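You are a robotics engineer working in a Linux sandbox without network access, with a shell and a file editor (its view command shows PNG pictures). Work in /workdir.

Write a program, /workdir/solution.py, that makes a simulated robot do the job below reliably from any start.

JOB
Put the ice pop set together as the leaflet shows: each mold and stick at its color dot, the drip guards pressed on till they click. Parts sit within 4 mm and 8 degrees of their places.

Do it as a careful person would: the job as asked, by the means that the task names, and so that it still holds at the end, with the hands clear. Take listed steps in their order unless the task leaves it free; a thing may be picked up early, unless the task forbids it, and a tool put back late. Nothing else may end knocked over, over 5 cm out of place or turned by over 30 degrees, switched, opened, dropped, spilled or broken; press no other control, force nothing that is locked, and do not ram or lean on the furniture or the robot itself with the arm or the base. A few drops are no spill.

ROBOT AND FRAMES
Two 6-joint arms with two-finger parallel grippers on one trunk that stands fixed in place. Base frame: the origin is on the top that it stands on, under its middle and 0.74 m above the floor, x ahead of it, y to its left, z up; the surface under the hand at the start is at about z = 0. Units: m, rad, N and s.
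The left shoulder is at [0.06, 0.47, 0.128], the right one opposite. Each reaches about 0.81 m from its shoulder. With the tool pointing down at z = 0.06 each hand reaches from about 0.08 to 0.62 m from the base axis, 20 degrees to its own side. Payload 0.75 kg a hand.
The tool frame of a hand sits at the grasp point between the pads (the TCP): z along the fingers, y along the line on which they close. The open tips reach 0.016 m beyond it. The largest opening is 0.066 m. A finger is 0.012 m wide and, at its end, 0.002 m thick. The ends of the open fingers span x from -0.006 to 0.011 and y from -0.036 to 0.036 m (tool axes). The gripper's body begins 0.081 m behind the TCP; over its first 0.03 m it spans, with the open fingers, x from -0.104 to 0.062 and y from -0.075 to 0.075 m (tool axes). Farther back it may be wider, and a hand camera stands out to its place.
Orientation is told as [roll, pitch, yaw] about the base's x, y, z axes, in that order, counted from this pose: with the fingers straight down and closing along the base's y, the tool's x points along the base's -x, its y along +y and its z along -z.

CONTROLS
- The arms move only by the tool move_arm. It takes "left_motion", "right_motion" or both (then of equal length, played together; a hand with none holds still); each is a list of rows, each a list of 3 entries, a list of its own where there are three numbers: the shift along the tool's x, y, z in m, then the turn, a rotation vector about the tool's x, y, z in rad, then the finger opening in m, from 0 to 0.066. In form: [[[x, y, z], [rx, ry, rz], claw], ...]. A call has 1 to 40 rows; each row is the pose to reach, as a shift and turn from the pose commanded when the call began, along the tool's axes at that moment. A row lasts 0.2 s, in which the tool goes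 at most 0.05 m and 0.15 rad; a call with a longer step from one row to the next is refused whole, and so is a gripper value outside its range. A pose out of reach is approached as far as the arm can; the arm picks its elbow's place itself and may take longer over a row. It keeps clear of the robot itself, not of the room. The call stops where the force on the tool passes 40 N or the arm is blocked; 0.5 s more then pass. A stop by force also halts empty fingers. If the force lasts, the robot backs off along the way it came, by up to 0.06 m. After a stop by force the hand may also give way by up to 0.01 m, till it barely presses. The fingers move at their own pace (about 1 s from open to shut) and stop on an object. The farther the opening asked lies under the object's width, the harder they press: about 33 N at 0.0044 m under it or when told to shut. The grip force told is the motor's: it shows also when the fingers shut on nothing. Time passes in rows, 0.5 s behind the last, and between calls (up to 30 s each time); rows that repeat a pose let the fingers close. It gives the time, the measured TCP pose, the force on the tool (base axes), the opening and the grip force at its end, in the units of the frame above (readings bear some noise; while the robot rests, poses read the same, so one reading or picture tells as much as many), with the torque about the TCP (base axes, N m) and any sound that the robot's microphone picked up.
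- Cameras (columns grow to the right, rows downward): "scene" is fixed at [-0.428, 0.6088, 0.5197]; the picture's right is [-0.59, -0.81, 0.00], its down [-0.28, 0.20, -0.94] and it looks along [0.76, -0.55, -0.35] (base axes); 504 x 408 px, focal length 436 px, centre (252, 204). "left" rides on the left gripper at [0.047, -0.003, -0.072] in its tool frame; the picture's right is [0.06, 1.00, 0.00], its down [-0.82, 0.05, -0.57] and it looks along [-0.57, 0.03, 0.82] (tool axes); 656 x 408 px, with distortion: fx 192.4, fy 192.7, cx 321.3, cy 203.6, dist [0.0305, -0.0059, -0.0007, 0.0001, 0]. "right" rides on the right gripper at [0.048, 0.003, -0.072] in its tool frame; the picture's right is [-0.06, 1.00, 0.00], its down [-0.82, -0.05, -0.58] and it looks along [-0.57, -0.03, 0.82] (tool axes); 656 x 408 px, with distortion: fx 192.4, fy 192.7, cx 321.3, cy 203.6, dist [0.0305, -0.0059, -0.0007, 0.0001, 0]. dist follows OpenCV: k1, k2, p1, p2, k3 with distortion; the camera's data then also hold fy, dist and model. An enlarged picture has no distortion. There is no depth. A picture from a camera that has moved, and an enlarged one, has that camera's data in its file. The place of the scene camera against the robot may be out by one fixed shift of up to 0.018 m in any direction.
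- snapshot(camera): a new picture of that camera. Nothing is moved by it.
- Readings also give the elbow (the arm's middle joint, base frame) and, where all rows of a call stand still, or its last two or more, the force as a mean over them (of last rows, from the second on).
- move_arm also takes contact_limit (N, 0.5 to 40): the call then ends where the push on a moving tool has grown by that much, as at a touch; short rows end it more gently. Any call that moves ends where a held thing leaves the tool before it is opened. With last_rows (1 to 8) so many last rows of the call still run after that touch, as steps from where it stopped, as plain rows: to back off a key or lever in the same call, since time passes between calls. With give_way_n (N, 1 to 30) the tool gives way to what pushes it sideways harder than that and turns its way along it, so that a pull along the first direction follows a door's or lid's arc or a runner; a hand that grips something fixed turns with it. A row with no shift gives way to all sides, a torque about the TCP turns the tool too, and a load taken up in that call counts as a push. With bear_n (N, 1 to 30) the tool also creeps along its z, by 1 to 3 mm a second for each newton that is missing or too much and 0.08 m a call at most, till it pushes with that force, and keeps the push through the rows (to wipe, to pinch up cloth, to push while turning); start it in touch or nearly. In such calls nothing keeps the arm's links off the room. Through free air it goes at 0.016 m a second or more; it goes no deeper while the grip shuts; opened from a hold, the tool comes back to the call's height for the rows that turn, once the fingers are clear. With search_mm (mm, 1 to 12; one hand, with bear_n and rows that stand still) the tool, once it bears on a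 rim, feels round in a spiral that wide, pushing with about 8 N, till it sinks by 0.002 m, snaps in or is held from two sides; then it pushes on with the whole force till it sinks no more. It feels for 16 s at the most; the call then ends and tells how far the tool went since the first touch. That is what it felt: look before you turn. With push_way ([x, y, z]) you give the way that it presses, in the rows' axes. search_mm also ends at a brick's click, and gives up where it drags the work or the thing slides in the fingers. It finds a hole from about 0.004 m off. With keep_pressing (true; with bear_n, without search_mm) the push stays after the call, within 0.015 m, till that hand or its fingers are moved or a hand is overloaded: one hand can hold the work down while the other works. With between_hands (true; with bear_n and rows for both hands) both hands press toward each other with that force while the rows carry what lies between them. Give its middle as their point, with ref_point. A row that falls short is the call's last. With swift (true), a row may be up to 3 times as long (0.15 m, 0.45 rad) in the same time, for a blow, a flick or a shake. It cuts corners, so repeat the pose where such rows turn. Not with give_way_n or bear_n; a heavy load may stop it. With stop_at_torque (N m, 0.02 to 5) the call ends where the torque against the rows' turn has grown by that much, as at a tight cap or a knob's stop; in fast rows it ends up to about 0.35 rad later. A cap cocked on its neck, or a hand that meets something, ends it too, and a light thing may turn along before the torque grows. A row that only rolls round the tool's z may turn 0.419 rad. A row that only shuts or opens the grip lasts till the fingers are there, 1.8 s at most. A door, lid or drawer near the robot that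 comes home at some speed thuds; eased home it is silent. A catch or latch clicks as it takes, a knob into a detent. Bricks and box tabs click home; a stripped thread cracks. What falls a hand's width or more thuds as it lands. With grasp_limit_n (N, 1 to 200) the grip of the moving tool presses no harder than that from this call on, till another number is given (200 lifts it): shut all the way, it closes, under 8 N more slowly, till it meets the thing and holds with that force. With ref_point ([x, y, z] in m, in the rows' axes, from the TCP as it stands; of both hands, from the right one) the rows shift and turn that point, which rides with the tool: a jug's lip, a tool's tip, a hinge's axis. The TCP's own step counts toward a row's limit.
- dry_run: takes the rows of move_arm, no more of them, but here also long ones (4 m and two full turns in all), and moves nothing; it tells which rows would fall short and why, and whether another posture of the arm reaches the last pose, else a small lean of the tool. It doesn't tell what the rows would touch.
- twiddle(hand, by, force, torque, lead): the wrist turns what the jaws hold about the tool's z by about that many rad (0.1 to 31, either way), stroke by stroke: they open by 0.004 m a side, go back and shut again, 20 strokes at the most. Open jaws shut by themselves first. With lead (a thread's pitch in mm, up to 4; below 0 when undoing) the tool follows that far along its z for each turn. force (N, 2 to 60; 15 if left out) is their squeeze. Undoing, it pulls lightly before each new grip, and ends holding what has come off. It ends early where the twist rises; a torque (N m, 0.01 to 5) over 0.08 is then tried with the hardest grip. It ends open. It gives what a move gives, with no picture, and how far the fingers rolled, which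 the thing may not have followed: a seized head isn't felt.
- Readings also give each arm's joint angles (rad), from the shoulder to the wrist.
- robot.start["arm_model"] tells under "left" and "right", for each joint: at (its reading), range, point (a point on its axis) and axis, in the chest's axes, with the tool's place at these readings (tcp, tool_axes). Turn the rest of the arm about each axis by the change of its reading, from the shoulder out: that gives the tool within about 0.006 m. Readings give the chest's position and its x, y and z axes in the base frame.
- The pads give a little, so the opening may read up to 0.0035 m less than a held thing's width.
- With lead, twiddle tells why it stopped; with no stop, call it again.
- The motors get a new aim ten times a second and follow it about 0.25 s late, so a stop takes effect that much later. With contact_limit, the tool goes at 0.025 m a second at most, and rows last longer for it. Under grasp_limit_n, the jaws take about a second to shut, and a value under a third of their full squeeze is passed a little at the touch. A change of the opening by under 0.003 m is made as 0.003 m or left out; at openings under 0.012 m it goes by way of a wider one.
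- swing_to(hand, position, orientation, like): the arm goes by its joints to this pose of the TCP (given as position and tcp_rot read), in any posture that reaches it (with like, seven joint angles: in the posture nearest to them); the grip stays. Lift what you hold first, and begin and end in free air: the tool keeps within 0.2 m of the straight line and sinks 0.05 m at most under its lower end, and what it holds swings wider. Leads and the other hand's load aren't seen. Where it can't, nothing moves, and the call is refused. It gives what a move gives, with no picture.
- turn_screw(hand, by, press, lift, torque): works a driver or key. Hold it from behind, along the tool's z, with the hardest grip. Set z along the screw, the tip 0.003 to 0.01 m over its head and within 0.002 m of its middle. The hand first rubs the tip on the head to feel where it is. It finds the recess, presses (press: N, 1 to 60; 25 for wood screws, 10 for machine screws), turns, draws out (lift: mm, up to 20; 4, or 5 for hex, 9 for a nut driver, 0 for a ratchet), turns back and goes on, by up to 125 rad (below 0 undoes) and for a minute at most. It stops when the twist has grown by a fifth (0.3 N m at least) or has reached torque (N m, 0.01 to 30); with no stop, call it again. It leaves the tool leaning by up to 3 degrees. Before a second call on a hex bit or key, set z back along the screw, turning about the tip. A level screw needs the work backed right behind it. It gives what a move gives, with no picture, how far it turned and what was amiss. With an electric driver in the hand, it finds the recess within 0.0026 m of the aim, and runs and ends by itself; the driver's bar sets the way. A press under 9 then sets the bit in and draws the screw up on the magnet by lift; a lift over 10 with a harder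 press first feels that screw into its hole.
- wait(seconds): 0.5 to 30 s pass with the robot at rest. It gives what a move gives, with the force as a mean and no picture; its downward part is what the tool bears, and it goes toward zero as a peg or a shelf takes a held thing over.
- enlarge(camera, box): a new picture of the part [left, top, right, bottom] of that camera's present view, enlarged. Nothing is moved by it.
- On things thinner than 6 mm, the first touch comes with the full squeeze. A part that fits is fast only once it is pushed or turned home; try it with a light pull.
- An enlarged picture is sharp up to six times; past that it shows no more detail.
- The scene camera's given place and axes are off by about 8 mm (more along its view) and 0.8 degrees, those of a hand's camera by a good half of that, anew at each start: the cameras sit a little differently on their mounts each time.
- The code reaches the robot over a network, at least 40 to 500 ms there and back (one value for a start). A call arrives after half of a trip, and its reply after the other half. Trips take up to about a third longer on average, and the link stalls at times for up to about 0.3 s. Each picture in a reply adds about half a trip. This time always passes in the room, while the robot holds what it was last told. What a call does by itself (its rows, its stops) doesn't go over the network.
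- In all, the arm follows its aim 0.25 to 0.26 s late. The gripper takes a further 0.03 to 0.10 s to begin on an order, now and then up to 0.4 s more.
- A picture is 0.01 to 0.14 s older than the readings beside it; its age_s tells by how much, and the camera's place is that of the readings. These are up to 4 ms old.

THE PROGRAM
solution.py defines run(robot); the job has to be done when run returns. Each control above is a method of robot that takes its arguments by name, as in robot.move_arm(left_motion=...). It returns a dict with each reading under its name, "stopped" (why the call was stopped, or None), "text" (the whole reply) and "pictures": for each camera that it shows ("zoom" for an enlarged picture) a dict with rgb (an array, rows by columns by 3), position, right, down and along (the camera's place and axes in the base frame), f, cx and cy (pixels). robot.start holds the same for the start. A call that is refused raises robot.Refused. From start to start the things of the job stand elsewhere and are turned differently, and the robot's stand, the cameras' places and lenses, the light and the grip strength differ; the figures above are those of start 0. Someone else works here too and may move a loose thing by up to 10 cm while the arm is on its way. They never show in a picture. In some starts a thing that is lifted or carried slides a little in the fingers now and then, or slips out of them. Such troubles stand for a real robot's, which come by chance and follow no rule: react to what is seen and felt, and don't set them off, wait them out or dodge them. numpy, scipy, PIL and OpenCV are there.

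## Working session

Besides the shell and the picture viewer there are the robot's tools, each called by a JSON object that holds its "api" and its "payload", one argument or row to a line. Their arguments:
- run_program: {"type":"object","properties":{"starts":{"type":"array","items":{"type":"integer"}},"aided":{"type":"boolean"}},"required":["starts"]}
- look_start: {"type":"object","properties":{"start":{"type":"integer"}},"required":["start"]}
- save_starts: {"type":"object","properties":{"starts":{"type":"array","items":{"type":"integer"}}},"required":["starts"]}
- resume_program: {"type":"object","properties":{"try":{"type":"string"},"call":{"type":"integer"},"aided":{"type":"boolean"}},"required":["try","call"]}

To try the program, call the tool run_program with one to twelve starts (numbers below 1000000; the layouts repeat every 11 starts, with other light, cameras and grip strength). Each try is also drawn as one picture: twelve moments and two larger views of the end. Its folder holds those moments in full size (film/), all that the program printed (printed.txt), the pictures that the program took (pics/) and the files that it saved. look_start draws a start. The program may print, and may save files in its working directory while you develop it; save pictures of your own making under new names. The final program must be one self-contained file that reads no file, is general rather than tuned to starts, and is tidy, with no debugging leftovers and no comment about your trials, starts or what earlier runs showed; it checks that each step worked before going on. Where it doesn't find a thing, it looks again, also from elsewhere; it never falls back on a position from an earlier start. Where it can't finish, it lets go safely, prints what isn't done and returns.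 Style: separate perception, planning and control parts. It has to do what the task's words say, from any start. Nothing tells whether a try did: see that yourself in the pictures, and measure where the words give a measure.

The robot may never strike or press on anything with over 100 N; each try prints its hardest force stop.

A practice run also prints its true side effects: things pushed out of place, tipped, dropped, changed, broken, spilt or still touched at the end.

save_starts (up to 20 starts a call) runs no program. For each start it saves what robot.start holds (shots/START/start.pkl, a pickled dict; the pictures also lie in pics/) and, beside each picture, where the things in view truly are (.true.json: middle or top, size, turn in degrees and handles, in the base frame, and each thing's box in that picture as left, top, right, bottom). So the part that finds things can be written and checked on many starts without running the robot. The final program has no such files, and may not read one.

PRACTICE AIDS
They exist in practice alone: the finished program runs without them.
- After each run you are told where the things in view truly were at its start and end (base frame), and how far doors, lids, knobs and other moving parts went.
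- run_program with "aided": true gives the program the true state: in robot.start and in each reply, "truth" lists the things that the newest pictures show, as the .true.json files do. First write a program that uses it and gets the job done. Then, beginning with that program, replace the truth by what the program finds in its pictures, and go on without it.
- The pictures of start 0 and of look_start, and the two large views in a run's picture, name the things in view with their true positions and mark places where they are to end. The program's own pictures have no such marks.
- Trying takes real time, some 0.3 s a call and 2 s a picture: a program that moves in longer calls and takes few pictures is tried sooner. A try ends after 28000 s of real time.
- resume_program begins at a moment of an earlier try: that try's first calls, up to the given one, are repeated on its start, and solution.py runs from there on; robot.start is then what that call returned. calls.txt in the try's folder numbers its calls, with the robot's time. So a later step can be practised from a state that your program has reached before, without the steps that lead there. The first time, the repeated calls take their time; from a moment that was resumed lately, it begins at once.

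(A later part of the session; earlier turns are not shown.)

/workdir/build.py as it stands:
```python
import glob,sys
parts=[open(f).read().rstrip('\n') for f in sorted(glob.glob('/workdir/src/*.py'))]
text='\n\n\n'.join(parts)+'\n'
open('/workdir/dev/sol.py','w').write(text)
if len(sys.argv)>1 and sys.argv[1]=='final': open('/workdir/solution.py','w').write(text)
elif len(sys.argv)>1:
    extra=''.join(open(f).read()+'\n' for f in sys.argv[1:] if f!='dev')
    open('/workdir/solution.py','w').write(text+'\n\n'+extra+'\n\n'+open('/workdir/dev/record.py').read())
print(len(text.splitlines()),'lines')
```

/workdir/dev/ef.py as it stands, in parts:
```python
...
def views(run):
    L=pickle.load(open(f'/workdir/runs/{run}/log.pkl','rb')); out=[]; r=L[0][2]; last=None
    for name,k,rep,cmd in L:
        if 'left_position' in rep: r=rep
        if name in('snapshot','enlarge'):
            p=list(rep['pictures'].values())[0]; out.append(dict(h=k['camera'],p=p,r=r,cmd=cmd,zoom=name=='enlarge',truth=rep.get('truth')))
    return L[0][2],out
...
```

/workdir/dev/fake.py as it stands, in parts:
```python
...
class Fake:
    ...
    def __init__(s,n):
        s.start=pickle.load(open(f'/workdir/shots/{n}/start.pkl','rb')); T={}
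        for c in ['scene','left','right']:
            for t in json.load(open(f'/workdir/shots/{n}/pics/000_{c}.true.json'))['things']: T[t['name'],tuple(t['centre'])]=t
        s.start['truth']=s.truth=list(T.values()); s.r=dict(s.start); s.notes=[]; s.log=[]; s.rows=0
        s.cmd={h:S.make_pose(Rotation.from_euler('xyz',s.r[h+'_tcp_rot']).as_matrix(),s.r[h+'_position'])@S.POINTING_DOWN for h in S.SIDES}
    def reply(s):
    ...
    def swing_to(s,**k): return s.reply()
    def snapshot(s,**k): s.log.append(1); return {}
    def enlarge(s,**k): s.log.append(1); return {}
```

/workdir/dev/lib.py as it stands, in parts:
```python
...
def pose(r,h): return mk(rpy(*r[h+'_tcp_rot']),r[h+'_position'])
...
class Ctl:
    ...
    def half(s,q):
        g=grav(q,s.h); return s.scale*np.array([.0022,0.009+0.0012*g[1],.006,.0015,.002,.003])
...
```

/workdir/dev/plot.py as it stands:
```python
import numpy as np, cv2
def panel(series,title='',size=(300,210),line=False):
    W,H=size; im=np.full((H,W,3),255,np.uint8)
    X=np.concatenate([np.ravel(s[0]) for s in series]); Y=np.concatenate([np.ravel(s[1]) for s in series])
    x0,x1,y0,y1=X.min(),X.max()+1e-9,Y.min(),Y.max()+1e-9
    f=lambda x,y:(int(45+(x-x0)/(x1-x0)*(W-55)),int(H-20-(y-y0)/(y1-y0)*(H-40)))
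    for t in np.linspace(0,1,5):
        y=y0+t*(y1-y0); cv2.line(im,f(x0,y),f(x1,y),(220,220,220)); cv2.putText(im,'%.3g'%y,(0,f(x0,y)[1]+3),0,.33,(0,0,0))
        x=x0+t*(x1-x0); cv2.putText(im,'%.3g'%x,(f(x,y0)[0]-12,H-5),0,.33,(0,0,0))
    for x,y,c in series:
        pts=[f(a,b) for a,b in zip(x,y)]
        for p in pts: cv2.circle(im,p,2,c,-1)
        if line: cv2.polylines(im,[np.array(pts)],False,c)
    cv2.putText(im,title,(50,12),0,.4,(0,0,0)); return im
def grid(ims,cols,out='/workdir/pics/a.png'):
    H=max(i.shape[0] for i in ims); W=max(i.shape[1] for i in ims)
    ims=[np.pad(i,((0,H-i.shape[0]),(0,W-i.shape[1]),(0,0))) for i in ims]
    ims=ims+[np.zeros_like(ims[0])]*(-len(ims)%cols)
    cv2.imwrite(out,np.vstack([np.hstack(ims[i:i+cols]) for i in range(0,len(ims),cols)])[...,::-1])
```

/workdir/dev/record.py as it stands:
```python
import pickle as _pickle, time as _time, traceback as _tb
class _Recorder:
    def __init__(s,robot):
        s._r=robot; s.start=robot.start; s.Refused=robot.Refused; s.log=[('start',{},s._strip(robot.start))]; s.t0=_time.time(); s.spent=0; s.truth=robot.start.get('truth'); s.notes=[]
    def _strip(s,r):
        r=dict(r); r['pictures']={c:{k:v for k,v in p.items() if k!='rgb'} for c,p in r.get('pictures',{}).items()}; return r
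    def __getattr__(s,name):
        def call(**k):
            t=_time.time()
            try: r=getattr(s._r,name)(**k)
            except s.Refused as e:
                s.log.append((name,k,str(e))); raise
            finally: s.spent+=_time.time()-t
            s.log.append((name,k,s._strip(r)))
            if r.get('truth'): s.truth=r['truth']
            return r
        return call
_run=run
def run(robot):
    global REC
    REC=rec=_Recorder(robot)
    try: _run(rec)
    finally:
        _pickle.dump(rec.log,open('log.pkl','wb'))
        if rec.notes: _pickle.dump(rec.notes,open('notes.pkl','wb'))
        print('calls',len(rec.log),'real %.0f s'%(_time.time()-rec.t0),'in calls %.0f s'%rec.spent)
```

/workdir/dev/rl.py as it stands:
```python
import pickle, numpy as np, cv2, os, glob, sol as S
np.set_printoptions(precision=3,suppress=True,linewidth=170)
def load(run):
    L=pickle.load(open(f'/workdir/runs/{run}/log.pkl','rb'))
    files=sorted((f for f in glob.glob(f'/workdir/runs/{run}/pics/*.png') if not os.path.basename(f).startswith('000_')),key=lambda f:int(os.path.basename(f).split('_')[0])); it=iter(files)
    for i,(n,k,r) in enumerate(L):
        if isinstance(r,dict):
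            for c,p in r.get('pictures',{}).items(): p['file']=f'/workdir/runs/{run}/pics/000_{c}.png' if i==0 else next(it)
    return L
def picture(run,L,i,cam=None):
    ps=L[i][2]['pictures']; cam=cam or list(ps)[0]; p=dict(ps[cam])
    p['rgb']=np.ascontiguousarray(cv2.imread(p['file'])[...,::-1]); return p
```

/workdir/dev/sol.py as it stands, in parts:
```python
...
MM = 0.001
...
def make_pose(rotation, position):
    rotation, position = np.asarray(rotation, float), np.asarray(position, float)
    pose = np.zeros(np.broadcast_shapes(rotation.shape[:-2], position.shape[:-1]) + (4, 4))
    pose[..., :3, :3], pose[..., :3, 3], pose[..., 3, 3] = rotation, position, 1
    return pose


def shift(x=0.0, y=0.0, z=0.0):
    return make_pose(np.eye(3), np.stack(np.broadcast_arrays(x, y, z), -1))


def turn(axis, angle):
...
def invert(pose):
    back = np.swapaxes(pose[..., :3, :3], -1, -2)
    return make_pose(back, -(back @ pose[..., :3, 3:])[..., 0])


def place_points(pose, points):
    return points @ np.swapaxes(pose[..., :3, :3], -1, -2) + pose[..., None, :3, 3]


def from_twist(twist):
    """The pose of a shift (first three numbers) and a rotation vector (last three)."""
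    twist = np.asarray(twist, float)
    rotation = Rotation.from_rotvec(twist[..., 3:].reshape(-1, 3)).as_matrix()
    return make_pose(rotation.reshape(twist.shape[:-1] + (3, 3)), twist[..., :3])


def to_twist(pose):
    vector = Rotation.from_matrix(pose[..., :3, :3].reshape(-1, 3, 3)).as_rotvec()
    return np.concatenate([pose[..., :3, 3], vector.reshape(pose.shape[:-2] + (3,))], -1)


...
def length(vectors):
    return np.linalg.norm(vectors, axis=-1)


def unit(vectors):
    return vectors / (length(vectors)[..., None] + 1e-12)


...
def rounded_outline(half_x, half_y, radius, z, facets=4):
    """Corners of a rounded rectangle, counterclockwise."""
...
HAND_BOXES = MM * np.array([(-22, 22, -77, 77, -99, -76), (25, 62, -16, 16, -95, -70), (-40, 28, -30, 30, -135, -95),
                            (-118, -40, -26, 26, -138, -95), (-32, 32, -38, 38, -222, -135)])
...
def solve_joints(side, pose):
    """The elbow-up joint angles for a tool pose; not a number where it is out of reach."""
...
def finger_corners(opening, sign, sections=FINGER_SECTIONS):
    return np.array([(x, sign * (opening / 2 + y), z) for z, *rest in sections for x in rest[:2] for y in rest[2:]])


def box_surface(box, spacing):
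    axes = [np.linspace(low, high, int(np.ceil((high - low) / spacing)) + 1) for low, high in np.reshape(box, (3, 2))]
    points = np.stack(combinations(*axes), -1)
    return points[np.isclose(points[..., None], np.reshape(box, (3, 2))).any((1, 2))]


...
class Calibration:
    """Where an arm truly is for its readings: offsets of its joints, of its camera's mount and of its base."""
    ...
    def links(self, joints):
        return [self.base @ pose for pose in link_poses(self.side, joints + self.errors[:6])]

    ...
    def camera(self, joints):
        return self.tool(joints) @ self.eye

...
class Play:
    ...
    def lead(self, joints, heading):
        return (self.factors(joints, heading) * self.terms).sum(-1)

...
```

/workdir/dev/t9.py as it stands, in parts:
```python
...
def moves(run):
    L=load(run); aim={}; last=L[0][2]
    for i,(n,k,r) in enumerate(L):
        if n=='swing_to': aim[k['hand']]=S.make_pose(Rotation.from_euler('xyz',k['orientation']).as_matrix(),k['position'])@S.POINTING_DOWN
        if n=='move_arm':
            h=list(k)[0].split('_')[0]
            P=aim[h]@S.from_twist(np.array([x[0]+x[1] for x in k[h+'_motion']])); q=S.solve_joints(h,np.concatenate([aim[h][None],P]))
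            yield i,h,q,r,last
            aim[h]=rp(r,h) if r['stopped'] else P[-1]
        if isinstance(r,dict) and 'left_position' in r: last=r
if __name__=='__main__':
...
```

View /workdir/pics/a.png

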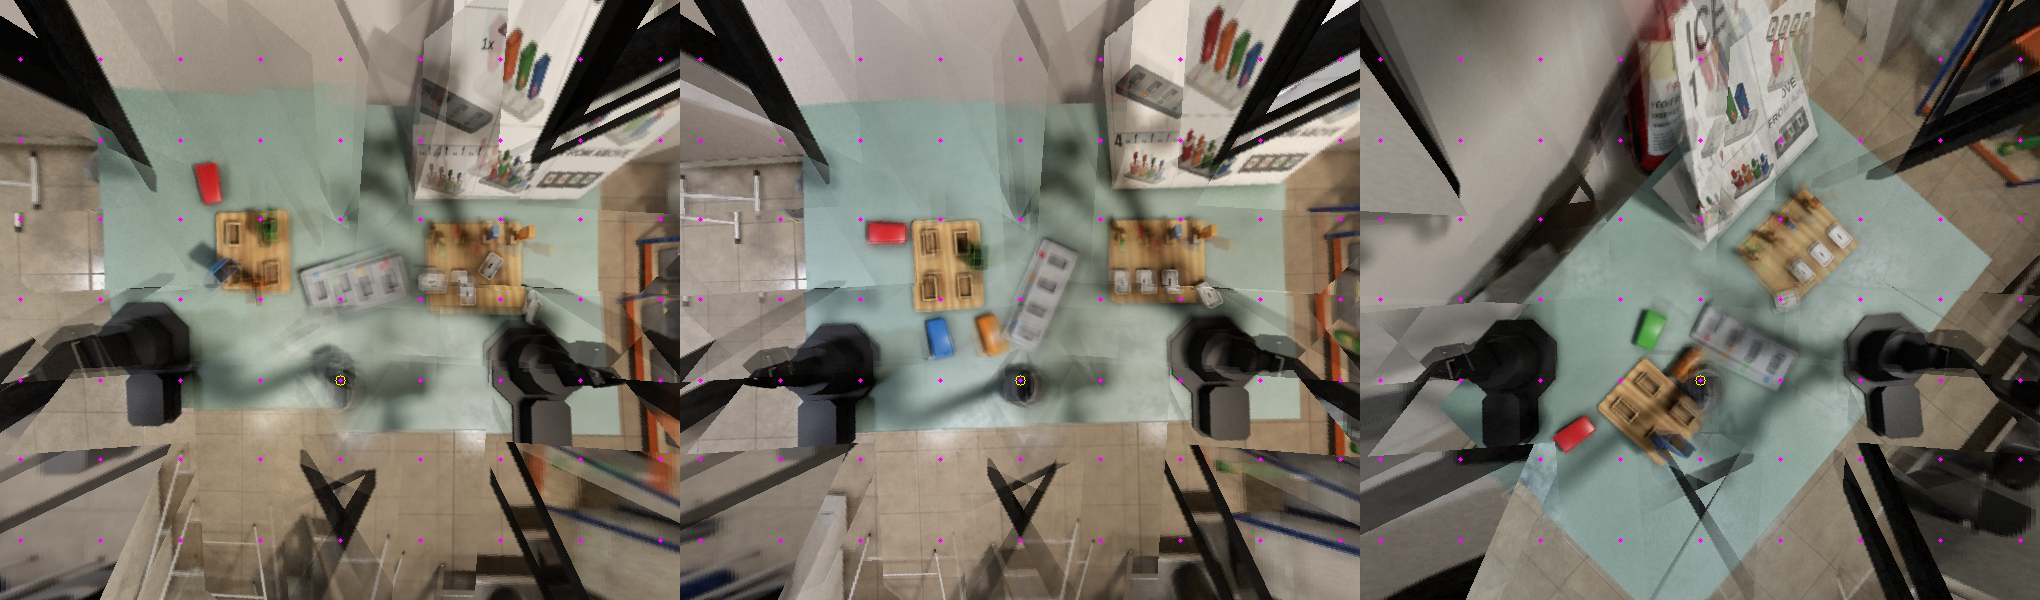

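View /workdir/pics/b.png

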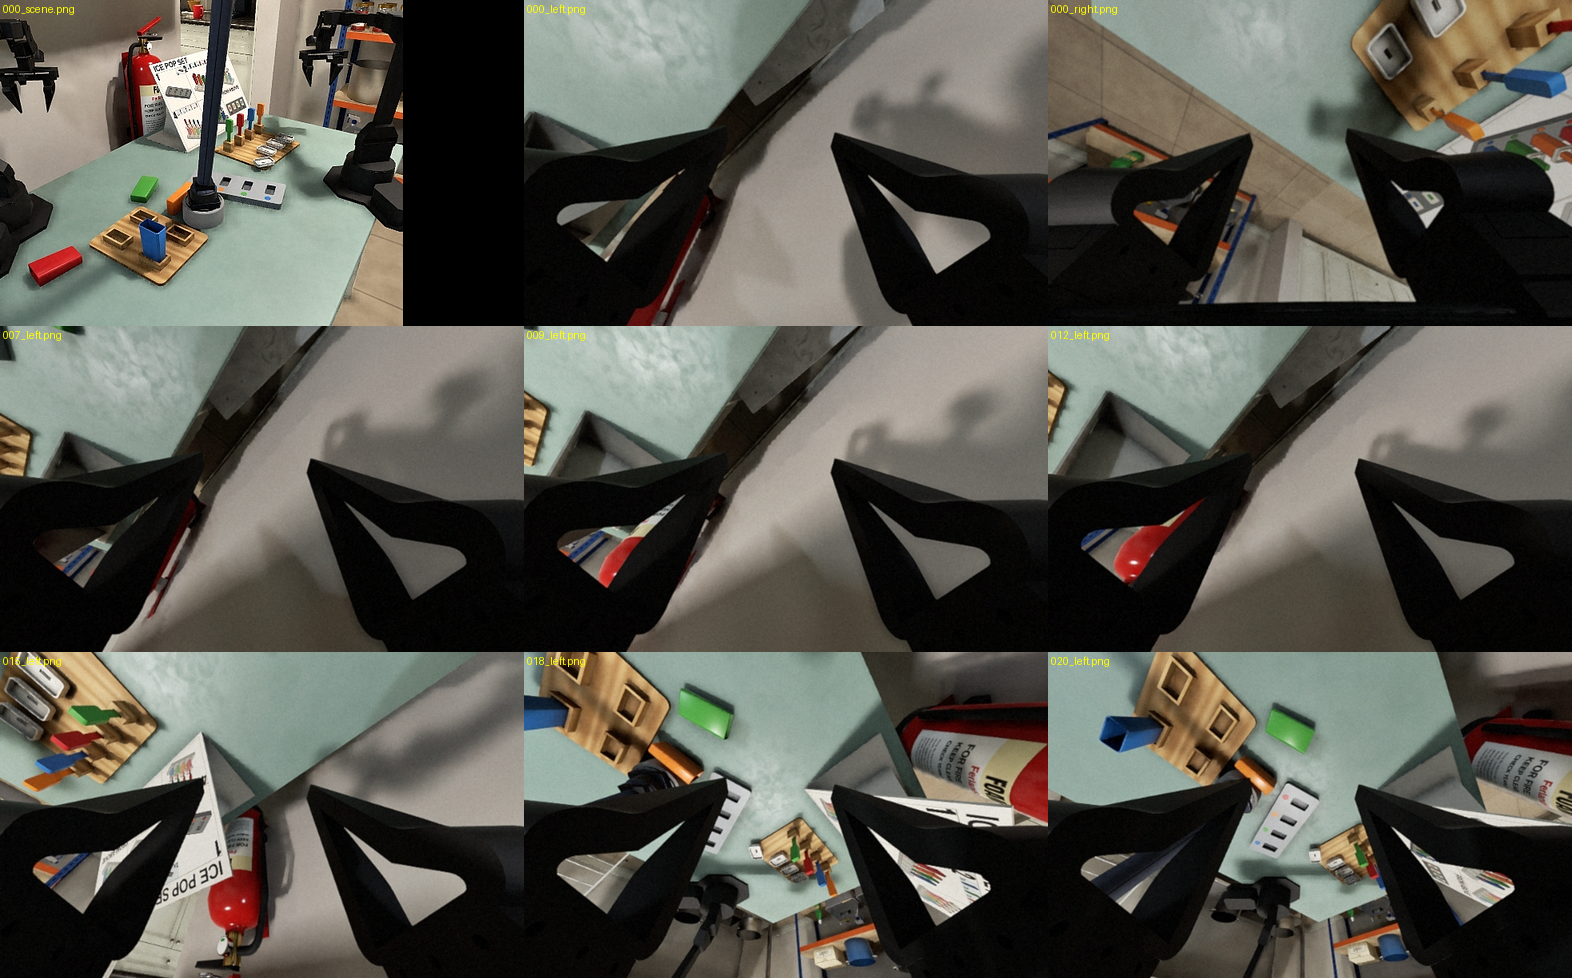

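```bash
cd /workdir
cat > src/c_parts.py <<'E'
# ---------------------------------------------------------------------------------------------------------------------
# Models: the parts. Each has its origin in its middle, z up as it finally stands, x across its thin side.
# ---------------------------------------------------------------------------------------------------------------------

CONTOUR, CREASE, MARK = 0, 1, 2


def loft(*outlines):
    """The corners of a convex piece from outlines given in millimetres."""
    return MM * np.vstack([rounded_outline(*outline) for outline in outlines])


def edge_samples(start, end, first, second, kind, spacing):
    """Rows of point, direction, the normals of the faces on either side, kind and length, along one edge."""
    count = max(1, round(length(end - start) / spacing))
    return [[*(start + (index + 0.5) / count * (end - start)), *unit(end - start), *first, *second, kind,
             length(end - start) / count] for index in range(count)]


class Shape:
    """A part as convex pieces, with flat outlines (marks) that show from above, some through a rim (window)."""

    def __init__(self, name, pieces, marks=(), window=None, spacing=2.5 * MM):
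        self.name, self.window = name, window
        self.corners, self.planes, rows = np.vstack(pieces), [], []
        self.half = np.abs(self.corners).max(0)
        self.pieces = pieces
        for corners in pieces:
            hull = ConvexHull(corners)
            self.planes.append(np.unique(hull.equations.round(7), axis=0))
            for facet, corner in itertools.product(range(len(hull.simplices)), range(3)):
                other = hull.neighbors[facet, corner]
                first, second = hull.equations[facet, :3], hull.equations[other, :3]
                if other > facet and first @ second < 0.99999:
                    start, end = corners[np.delete(hull.simplices[facet], corner)]
                    rows += edge_samples(start, end, first, second, CREASE if first @ second < 0.3 else CONTOUR, spacing)
        for corners in marks:
            for start, end in zip(corners, np.roll(corners, -1, 0)):
                if length(end - start) > 1e-6:
                    rows += edge_samples(start, end, (0, 0, 1), unit(np.cross(end - start, (0, 0, 1))), MARK, spacing)
        rows = np.array(rows)
        self.points, self.directions, self.first, self.second = np.split(rows[:, :12], 4, 1)
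        self.kinds, self.lengths = rows[:, 12], rows[:, 13]

    def hides(self, eye, points):
        """Which points (in the part's frame) lie behind the part as seen from the eye."""
        hidden = np.zeros(len(points), bool)
        for planes in self.planes:
            at_eye, at_points = planes[:, :3] @ eye + planes[:, 3] + 2e-4, points @ planes[:, :3].T + planes[:, 3] + 2e-4
            with np.errstate(divide="ignore", invalid="ignore"):
                crossing = at_eye / (at_eye - at_points)
            enters = np.where(at_eye > 0, np.where(at_points < 0, crossing, 2), 0).max(1)
            leaves = np.where((at_eye <= 0) & (at_points > 0), crossing, 1).min(1)
            hidden |= enters < leaves
        return hidden

    def edges_seen(self, eye):
        """The indices of the edge samples that show from the eye, and which of them lie on the outline."""
        rays = unit(eye - self.points)
        first, second = (self.first * rays).sum(1), (self.second * rays).sum(1)
        mark = self.kinds == MARK
        outline = ~mark & (first * second < 0)
        seen = outline | ((self.kinds == CREASE) & (first > 0.15) & (second > 0.15))
        seen[seen] = ~self.hides(eye, self.points[seen])
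        through = first > 0.15
        if self.window is not None:
            depth = (self.half[Z] - self.points[:, Z]) / np.maximum(first, 0.15)
            through &= (depth < 1e-4) | (np.abs(self.points + rays * depth[:, None])[:, :2] < self.window).all(1)
        indices = np.flatnonzero(seen | (mark & through))
        return indices, outline[indices]


SLOT_PITCH, SLOT_Y, DOT_Y = 0.062, 0.008, -0.034
SLOT_X = (np.arange(4) - 1.5) * SLOT_PITCH
STAND = Shape("stand", [loft((130, 50, 9.5, -9), (130, 50, 9.5, 9))],
              [loft((12, 23, 4.5, 9)) + (x, SLOT_Y, 0) for x in SLOT_X]
              + [loft((7.8, 7.8, 7.8, 9.3)) + (x, DOT_Y, 0) for x in SLOT_X], spacing=5 * MM)
MOLD = Shape("mold", [loft((11, 22, 3, -45), (14, 25, 5, 45))], [loft((12, 23, 3, 45))])
GUARD = Shape("drip guard", [loft((18, 29, 6, -2), (18, 29, 6, 9)), loft((11.5, 22.5, 3, -9), (11.5, 22.5, 3, -1))],
              [loft((15, 26, 3, 9)), loft((15, 26, 3, 1)), loft((2.5, 7, 0, 1))], window=(15.5 * MM, 26.5 * MM))
STICK = Shape("stick", [(loft((22, 11, 4, -5), (22, 11, 4, 5)) + (0.034, 0, 0))[:, ::-1],
                        MM * np.array([(x, y * side, z) for x in (-1.5, 1.5) for side in (-1, 1)
                                       for y, z in ((3, -56), (6, -48), (6, 13))])])
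E
cat > src/d_perception.py <<'E'
# ---------------------------------------------------------------------------------------------------------------------
# Perception
# ---------------------------------------------------------------------------------------------------------------------


def camera_pose(picture):
    axes = Rotation.from_matrix(np.column_stack([picture["right"], picture["down"], picture["along"]]))
    return make_pose(axes.as_matrix(), picture["position"])


class View:
    """An enlarged, hence undistorted, picture of a hand's camera."""

    def __init__(self, picture, calibration, opening):
        self.rgb, self.calibration, self.opening = picture["rgb"], calibration, opening
        self.focal, self.centre = picture["f"], np.array([picture["cx"], picture["cy"]]) - 0.5
        self.joints = solve_joints(calibration.side, camera_pose(picture) @ invert(calibration.mount))
        self.update()

    def update(self, finger_margin=1.5 * MM):
        """Takes the camera's place, and where the fingers hide the scene, from the present calibration."""
        self.camera = self.calibration.camera(self.joints)
        self.free = np.ones(self.rgb.shape[:2], np.uint8)
        rail = box_surface(HAND_BOXES[0], 1.0)
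        for corners in (finger_corners(self.opening, -1), finger_corners(self.opening, 1), rail):
            seen = place_points(invert(self.calibration.eye), corners)
            seen = (seen[:, None] + finger_margin * np.array([(1, 1, 0), (1, -1, 0), (-1, 1, 0), (-1, -1, 0)])).reshape(-1, 3)
            cv2.fillConvexPoly(self.free, cv2.convexHull(self.pixels(seen).round().astype(np.int32)), 0)
        self.free[:3], self.free[-3:], self.free[:, :3], self.free[:, -3:] = 0, 0, 0, 0

    def pixels(self, seen):
        """Where points in the camera's frame fall in the picture."""
        return self.focal * seen[..., :2] / np.maximum(seen[..., 2:], 0.004) + self.centre

    def locate(self, points):
        """Row and column of points of the base frame, and whether the picture shows that place."""
        seen = place_points(invert(self.camera), points)
        column, row = np.moveaxis(self.pixels(seen) + 0.5, -1, 0)
        row = np.clip(row, 0, self.free.shape[0] - 1).astype(int)
        column = np.clip(column, 0, self.free.shape[1] - 1).astype(int)
        return row, column, (self.free[row, column] > 0) & (seen[..., Z] > 0.02)

    def profiles(self, pixels, normals, offsets):
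        """The picture's colours across edges, smoothed along them."""
        along = normals[:, None, ::-1] * (1, -1)
        across = pixels[:, None] + offsets[..., None] * normals[:, None]
        return sum(cv2.remap(self.rgb, (across + step * along).astype(np.float32), None, cv2.INTER_LINEAR,
                             borderMode=cv2.BORDER_REPLICATE).astype(np.float32) for step in (-1.5, -0.5, 0.5, 1.5)) / 4


@dataclass
class Fit:
    """A fitted pose, the share of the expected edges that were found, their number, and how firmly they fix it."""
    pose: np.ndarray
    quality: float = 0.0
    support: float = 0.0
    information: np.ndarray = None


@dataclass
class Edges:
    """Expected edges: how they move (pixels) with the pose, and the edge strength at offsets across each."""
    motion: np.ndarray
    offsets: np.ndarray
    strength: np.ndarray
    weights: np.ndarray
    scale: np.ndarray


def measure_edges(view, shape, pose, frame, reach, hiders):
    to_camera = invert(view.camera) @ pose
    indices, outline = shape.edges_seen(invert(to_camera)[:3, 3])
    points = place_points(pose, shape.points[indices])
    shown = view.locate(points)[2]
    for other, other_pose in hiders:
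        back = invert(other_pose)
        shown[shown] = ~other.hides((back @ view.camera)[:3, 3], place_points(back, points[shown]))
    if shown.sum() < 4:
        return None
    indices, outline, points = indices[shown], outline[shown], points[shown]
    seen = place_points(to_camera, shape.points[indices])
    pixels, scale = view.pixels(seen), view.focal / seen[:, Z]
    along = (view.pixels(seen + 1e-4 * shape.directions[indices] @ to_camera[:3, :3].T) - pixels) / 1e-4
    normals = unit(along)[:, ::-1] * (1, -1)
    offsets = np.linspace(-1, 1, 41) * np.maximum(reach * scale, 4.0)[:, None]
    half_step = np.maximum(0.8, 0.5 * (offsets[:, 1:2] - offsets[:, :1]))
    change = np.log((view.profiles(pixels, normals, offsets + half_step) + 20)
                    / (view.profiles(pixels, normals, offsets - half_step) + 20))
    light = change.mean(-1)
    strength = np.hypot(light, 1.5 * length(change - light[..., None]))
    push = np.column_stack([normals, -(normals * seen[:, :2]).sum(1) / seen[:, Z]]) * scale[:, None]
    push = push @ (invert(view.camera) @ frame)[:3, :3]
    motion = np.hstack([push, np.cross(place_points(invert(frame), points), push)])
    weights = shape.lengths[indices] * length(along) / scale / (2.5 * MM)
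    return Edges(motion, offsets, strength, weights * np.where(outline | (shape.kinds[indices] == MARK), 1, 0.3), scale)


def edge_peaks(edges):
    """Places and merits (0 to 1) of the strength's peaks across each edge."""
    before, at, after = edges.strength[:, :-2], edges.strength[:, 1:-1], edges.strength[:, 2:]
    step = edges.offsets[:, 1:2] - edges.offsets[:, :1]
    places = edges.offsets[:, 1:-1] + step * np.clip(0.5 * (before - after) / np.minimum(before - 2 * at + after, -1e-6), -1, 1)
    merits = np.clip((at - 0.025) / 0.1, 0, 1) * (at / (at.max(1, keepdims=True) + 1e-6)) ** 0.3
    return places, merits * ((at > before) & (at >= after))


def search_twist(edges, twist, spread, reach, random):
    """Samples its way to the twist that lays the most edges on peaks; for starts too rough to refine."""
    merits = np.pad(edge_peaks(edges)[1], ((0, 0), (1, 1)))
    motion = edges.motion / (edges.offsets[:, 1:2] - edges.offsets[:, :1])
    mean, covariance, rows = twist, np.diag(np.square(spread)), np.arange(len(motion))
    for width in (5, 3.5, 2.5, 1.8, 1.3, 1):
        nearness = np.exp(-0.5 * ((np.arange(41)[:, None] - np.arange(41)) / width) ** 2)
        reward = np.pad((merits[:, :, None] * nearness).max(1), ((0, 0), (1, 1)), constant_values=0.1)
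        samples = random.multivariate_normal(mean, covariance, 400, method="eigh")
        columns = np.clip((samples - twist) @ motion.T + 21.5, 0, 42).astype(int)
        scores = reward[rows, columns] @ edges.weights / edges.weights.sum() - 0.004 * np.square(samples / spread).sum(1)
        best = samples[np.argsort(-scores)[:30]]
        mean, covariance = best.mean(0), 1.3 * np.cov(best.T) + 0.1 * covariance
    return mean


def fit_edges(shape, pose, views, spread, frame=None, reach=4 * MM, hiders=()):
    """Lays a shape on the edges in the views. It may shift and turn by about `spread` along the axes of `frame`."""
    frame = shift(*pose[:3, 3]) if frame is None else frame
    start, twist, spread, random = invert(frame) @ pose, np.zeros(6), np.asarray(spread), np.random.default_rng(0)
    reaches = [reach * 0.5 ** step for step in range(6) if reach * 0.5 ** step > 2 * MM] + [2 * MM, 1 * MM]
    for stage, reach in enumerate(reaches):
        moved = frame @ from_twist(twist)
        found = [measure_edges(view, shape, moved @ start, make_pose(frame[:3, :3], moved[:3, 3]), reach, hiders) for view in views]
        found = [vars(edges).values() for edges in found if edges is not None]
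        if not found:
            return Fit(pose)
        edges, before = Edges(*map(np.concatenate, zip(*found))), twist
        if stage == 0 and reach > 3 * MM:
            twist = search_twist(edges, twist, spread, reach, random)
        places, merits = edge_peaks(edges)
        finest = np.hypot(0.45, 0.15 * MM * edges.scale)
        for share in (0.2, 0.14, 0.1, 0.1, 0, 0, 0) if stage == len(reaches) - 1 else (0.2, 0.15, 0.1, 0.1):
            width = np.maximum(share * reach * edges.scale, finest)
            misses = places - (edges.motion @ (twist - before))[:, None]
            likely = merits * np.exp(-0.5 * (misses / width[:, None]) ** 2)
            trust = edges.weights / (likely.sum(1) + 0.1) / width ** 2
            information = 0.25 * (edges.motion.T * trust * likely.sum(1)) @ edges.motion
            pull = 0.25 * edges.motion.T @ (trust * (likely * misses).sum(1)) - twist / spread ** 2
            twist = twist + np.linalg.solve(information + np.diag(spread ** -2.0), pull)
    hits = np.minimum(3 * merits, 1) * np.exp(-0.5 * (misses / (1.5 * finest[:, None])) ** 4)
    support = hits.max(1) @ edges.weights
    return Fit(frame @ from_twist(twist) @ start, support / edges.weights.sum(), support, information)
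E
python build.py; cat >> dev/rl.py <<'E'
def pinhole(p):
    if 'dist' not in p: return p
    K=np.array([[p['f'],0,p['cx']-.5],[0,p['fy'],p['cy']-.5],[0,0,1]]); f=p['f']*1.25
    K2=np.array([[f,0,327.5],[0,f,f*1.02-.5],[0,0,1]])
    m=cv2.initUndistortRectifyMap(K,np.array(p['dist']),None,K2,(656,408),cv2.CV_32FC1)
    q={k:v for k,v in p.items() if k not in('dist','fy')}; q.update(rgb=cv2.remap(p['rgb'],*m,cv2.INTER_CUBIC,borderMode=cv2.BORDER_REPLICATE),f=f,cx=328,cy=f*1.02); return q
from scipy.spatial.transform import Rotation
def readpose(r,h): return S.make_pose(Rotation.from_euler('xyz',r[h+'_tcp_rot']).as_matrix(),r[h+'_position'])@S.POINTING_DOWN
def dataset(run):
    L=load(run); st=L[0][2]; cal={h:S.Calibration(h,S.invert(readpose(st,h))@S.camera_pose(st['pictures'][h])) for h in S.SIDES}; V=[]; last=st; truth={}
    for i,(n,k,r) in enumerate(L):
        if not isinstance(r,dict): continue
        if 'left_position' in r: last=r
        for t in r.get('truth') or []: truth[t['name'],tuple(t['centre'])]=t
        if n in('snapshot','enlarge') and k['camera']!='scene':
            h=k['camera']; v=S.View(pinhole(picture(run,L,i)),cal[h],last[h+'_opening']); v.zoom=n=='enlarge'; v.index=i; v.side=h; V.append(v)
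    return cal,V,list(truth.values())
def draw(v,items,scale=1,crop=None,mask=True):
    im=v.rgb.copy()
    if mask:
        c,_=cv2.findContours(v.free,cv2.RETR_LIST,cv2.CHAIN_APPROX_NONE); cv2.drawContours(im,c,-1,(0,255,255),1)
    im=cv2.resize(im,None,fx=scale,fy=scale,interpolation=cv2.INTER_CUBIC); allu=[]
    for sh,T in items:
        tc=S.invert(v.camera)@T; i,o=sh.edges_seen(S.invert(tc)[:3,3]); u=(v.pixels(S.place_points(tc,sh.points[i]))+.5)*scale-.5; allu.append(u)
        for a in u:
            if np.abs(a).max()<1e4: cv2.circle(im,tuple(np.round(a*16).astype(int)),14,(255,0,255),-1,cv2.LINE_AA,4)
    if crop:
        u=np.vstack(allu); c=((u.min(0)+u.max(0))/2).astype(int); w,h=crop; x=int(np.clip(c[0]-w//2,0,max(0,im.shape[1]-w))); y=int(np.clip(c[1]-h//2,0,max(0,im.shape[0]-h))); im=im[y:y+h,x:x+w]
    return np.ascontiguousarray(im)
def text(im,t): cv2.putText(im,t,(4,14),0,.45,(0,0,0),3); cv2.putText(im,t,(4,14),0,.45,(255,255,0),1); return im
E
cd dev && cat > t12.py <<'E'
from rl import *
from plot import grid
import sys,time
for run in sys.argv[1:]:
    cal,V,truth=dataset(run); st=[t for t in truth if t['name']=='ice pop stand'][0]; T=S.shift(*st['centre'])@S.turn(2,st['yaw']*S.DEG); ims=[]
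    for v in V:
        v.update(0.005)
        if v.locate(S.place_points(T,S.STAND.points))[2].mean()<0.5: continue
        t=time.time(); frame=v.calibration.links(v.joints)[4]; frame=S.make_pose(np.eye(3),frame[:3,3])
        f=S.fit_edges(S.STAND,T,[v],[.008,.008,.008,.04,.04,.04],frame=v.camera,reach=0.03)
        d=S.to_twist(S.invert(T)@f.pose); print(v.index,v.side,v.zoom,'q %.2f sup %.0f'%(f.quality,f.support),d*1000,'%.2fs'%(time.time()-t))
        ims.append(text(draw(v,[(S.STAND,f.pose)],0.6),'%d %.2f'%(v.index,f.quality)))
    grid(ims[:25],5)
E
python t12.py 015_start22
```

```text
726 lines
12 left False q 0.32 sup 161 [  1.165  12.892  -8.673 -26.969 -64.798   0.523] 0.04s
14 left False q 0.74 sup 411 [  2.594 -22.1   -15.141 -62.423  -0.767   6.807] 0.06s
16 left False q 0.64 sup 253 [ -0.572 -25.717   2.937 -41.434   2.447  -2.806] 0.05s
18 left False q 0.33 sup 107 [ -1.289 -10.757  12.215 -42.814  11.415  -8.211] 0.03s
26 left False q 0.65 sup 345 [-15.829  -9.594  17.327 -70.087  40.313 -14.538] 0.05s
27 left True q 0.87 sup 463 [-16.     -9.119  18.066 -69.982  43.259 -16.089] 0.05s
29 left False q 0.66 sup 383 [-18.121 -10.881  19.422 -66.373  43.227 -20.303] 0.06s
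30 left True q 0.86 sup 494 [-18.273 -10.897  19.699 -71.048  43.2   -18.903] 0.06s
32 left False q 0.59 sup 334 [  7.009  -0.807 -16.384 -41.972 -34.017 -55.849] 0.05s
33 left True q 0.78 sup 440 [  6.768  -0.527 -16.831 -62.501 -36.263 -57.256] 0.05s
35 left False q 0.65 sup 390 [ 10.268  -3.334 -25.394 -71.285 -49.78  -31.461] 0.05s
36 left True q 0.83 sup 502 [ 10.215  -4.046 -24.975 -67.549 -52.662 -29.381] 0.05s
38 left False q 0.64 sup 260 [ -7.54   -9.897   5.526 -67.684  26.559  -8.522] 0.03s
39 left True q 0.73 sup 301 [ -7.487 -10.089   4.527 -82.684  39.235 -15.885] 0.04s
41 left False q 0.71 sup 346 [-18.668  -3.052  13.2   -68.407  50.487 -58.695] 0.04s
42 left True q 0.74 sup 370 [-19.134  -3.077  12.6   -80.597  51.508 -57.839] 0.04s
44 left False q 0.65 sup 288 [-17.58   -7.427  12.412  -5.588  31.632 -57.033] 0.04s
45 left True q 0.83 sup 356 [-16.657  -4.198  15.002 -69.178  28.688 -53.343] 0.04s
47 left False q 0.32 sup 178 [ 13.137  -4.826  -5.283 -31.599 -10.601 -11.431] 0.05s
48 left True q 0.36 sup 202 [ 12.597  -5.973  -3.523 -68.993 -32.509 -22.35 ] 0.05s
50 left False q 0.35 sup 201 [ 12.844  -6.369  -5.422 -61.244 -36.319 -27.403] 0.05s
51 left True q 0.33 sup 191 [ 14.777  -4.105  -7.724 -31.681   9.178  -2.841] 0.05s
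58 right False q 0.73 sup 256 [  4.235   6.182  12.174  17.974 -38.783   5.595] 0.03s
60 right False q 0.81 sup 419 [ 11.837  -0.986   9.549 -17.336 -37.616  -7.043] 0.04s
62 right False q 0.76 sup 394 [ 21.807   9.657   8.758   8.528 -45.532  -4.685] 0.04s
64 right False q 0.65 sup 375 [ 19.702  15.157   3.115  33.286 -48.146  -9.722] 0.06s
66 right False q 0.75 sup 321 [ 12.967   3.923   6.963  27.282 -51.45   -8.667] 0.03s
68 right False q 0.38 sup 163 [ 13.651   0.98    0.663   7.986 -42.886  -8.886] 0.03s
74 right False q 0.79 sup 312 [ 16.917   3.96    7.518  35.033 -69.29  -20.729] 0.03s
75 right True q 0.85 sup 339 [ 16.376   2.905   9.522  21.486 -54.205 -15.573] 0.03s
77 right False q 0.73 sup 408 [ 14.525 -13.315  16.74   -2.376 -60.568 -36.782] 0.06s
78 right True q 0.89 sup 506 [ 14.395 -13.2    16.821   3.899 -60.252 -37.193] 0.06s
80 right False q 0.72 sup 368 [  0.29   20.179  -9.163  52.518 -24.33  -33.337] 0.06s
81 right True q 0.89 sup 460 [  0.335  20.227  -9.016  51.26  -24.176 -32.15 ] 0.04s
83 right False q 0.71 sup 423 [  2.249  19.824  -1.911  34.24  -30.842  -9.915] 0.05s
84 right True q 0.84 sup 497 [  2.241  19.679  -2.22   33.602 -33.009  -8.906] 0.05s
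86 right False q 0.69 sup 372 [  5.697   7.006  11.952  11.027 -56.007 -40.936] 0.05s
87 right True q 0.88 sup 479 [  5.756   6.927  12.031  15.321 -53.291 -40.982] 0.05s
89 right False q 0.81 sup 370 [ -0.658 -12.541  10.16   -0.749 -66.667 -43.325] 0.04s
90 right True q 0.90 sup 420 [ -1.011 -12.476  10.576   7.345 -65.96  -43.163] 0.04s
92 right False q 0.78 sup 337 [  4.172  -9.742   9.551   9.457 -62.256 -38.929] 0.04s
93 right True q 0.89 sup 388 [  3.307 -11.072  11.685   1.828 -58.991 -40.927] 0.04s
95 right False q 0.71 sup 344 [ -6.316  10.12   -2.7    53.445 -21.75  -26.431] 0.04s
96 right True q 0.90 sup 444 [ -6.495   9.848  -2.882  50.153 -20.266 -27.302] 0.04s
98 right False q 0.72 sup 397 [ -1.055   8.193  -2.936  51.68  -22.931 -24.774] 0.05s
99 right True q 0.92 sup 511 [ -1.187   8.139  -2.844  49.661 -22.746 -24.393] 0.05s
```

```bash
cd /workdir && wc -l src/*.py dev/*.py && cat build.py
```

```text
   117 src/a_geometry.py
   103 src/b_robot.py
    83 src/c_parts.py
   149 src/d_perception.py
    30 src/e_calibration.py
    91 src/f_planning.py
   141 src/h_control.py
   130 dev/ef.py
    25 dev/fake.py
   120 dev/lib.py
    12 dev/mont.py
    19 dev/plot.py
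    26 dev/record.py
    42 dev/rl.py
   726 dev/sol.py
     9 dev/t1.py
    20 dev/t10.py
    18 dev/t11.py
    13 dev/t12.py
    18 dev/t2.py
    37 dev/t3.py
    16 dev/t4.py
    20 dev/t5.py
    13 dev/t6.py
    15 dev/t7.py
    15 dev/t8.py
    25 dev/t9.py
    38 dev/x_data.py
  2071 total
import glob,sys
parts=[open(f).read().rstrip('\n') for f in sorted(glob.glob('/workdir/src/*.py'))]
text='\n\n\n'.join(parts)+'\n'
open('/workdir/dev/sol.py','w').write(text)
if len(sys.argv)>1 and sys.argv[1]=='final': open('/workdir/solution.py','w').write(text)
elif len(sys.argv)>1:
    extra=''.join(open(f).read()+'\n' for f in sys.argv[1:] if f!='dev')
    open('/workdir/solution.py','w').write(text+'\n\n'+extra+'\n\n'+open('/workdir/dev/record.py').read())
print(len(text.splitlines()),'lines')
```

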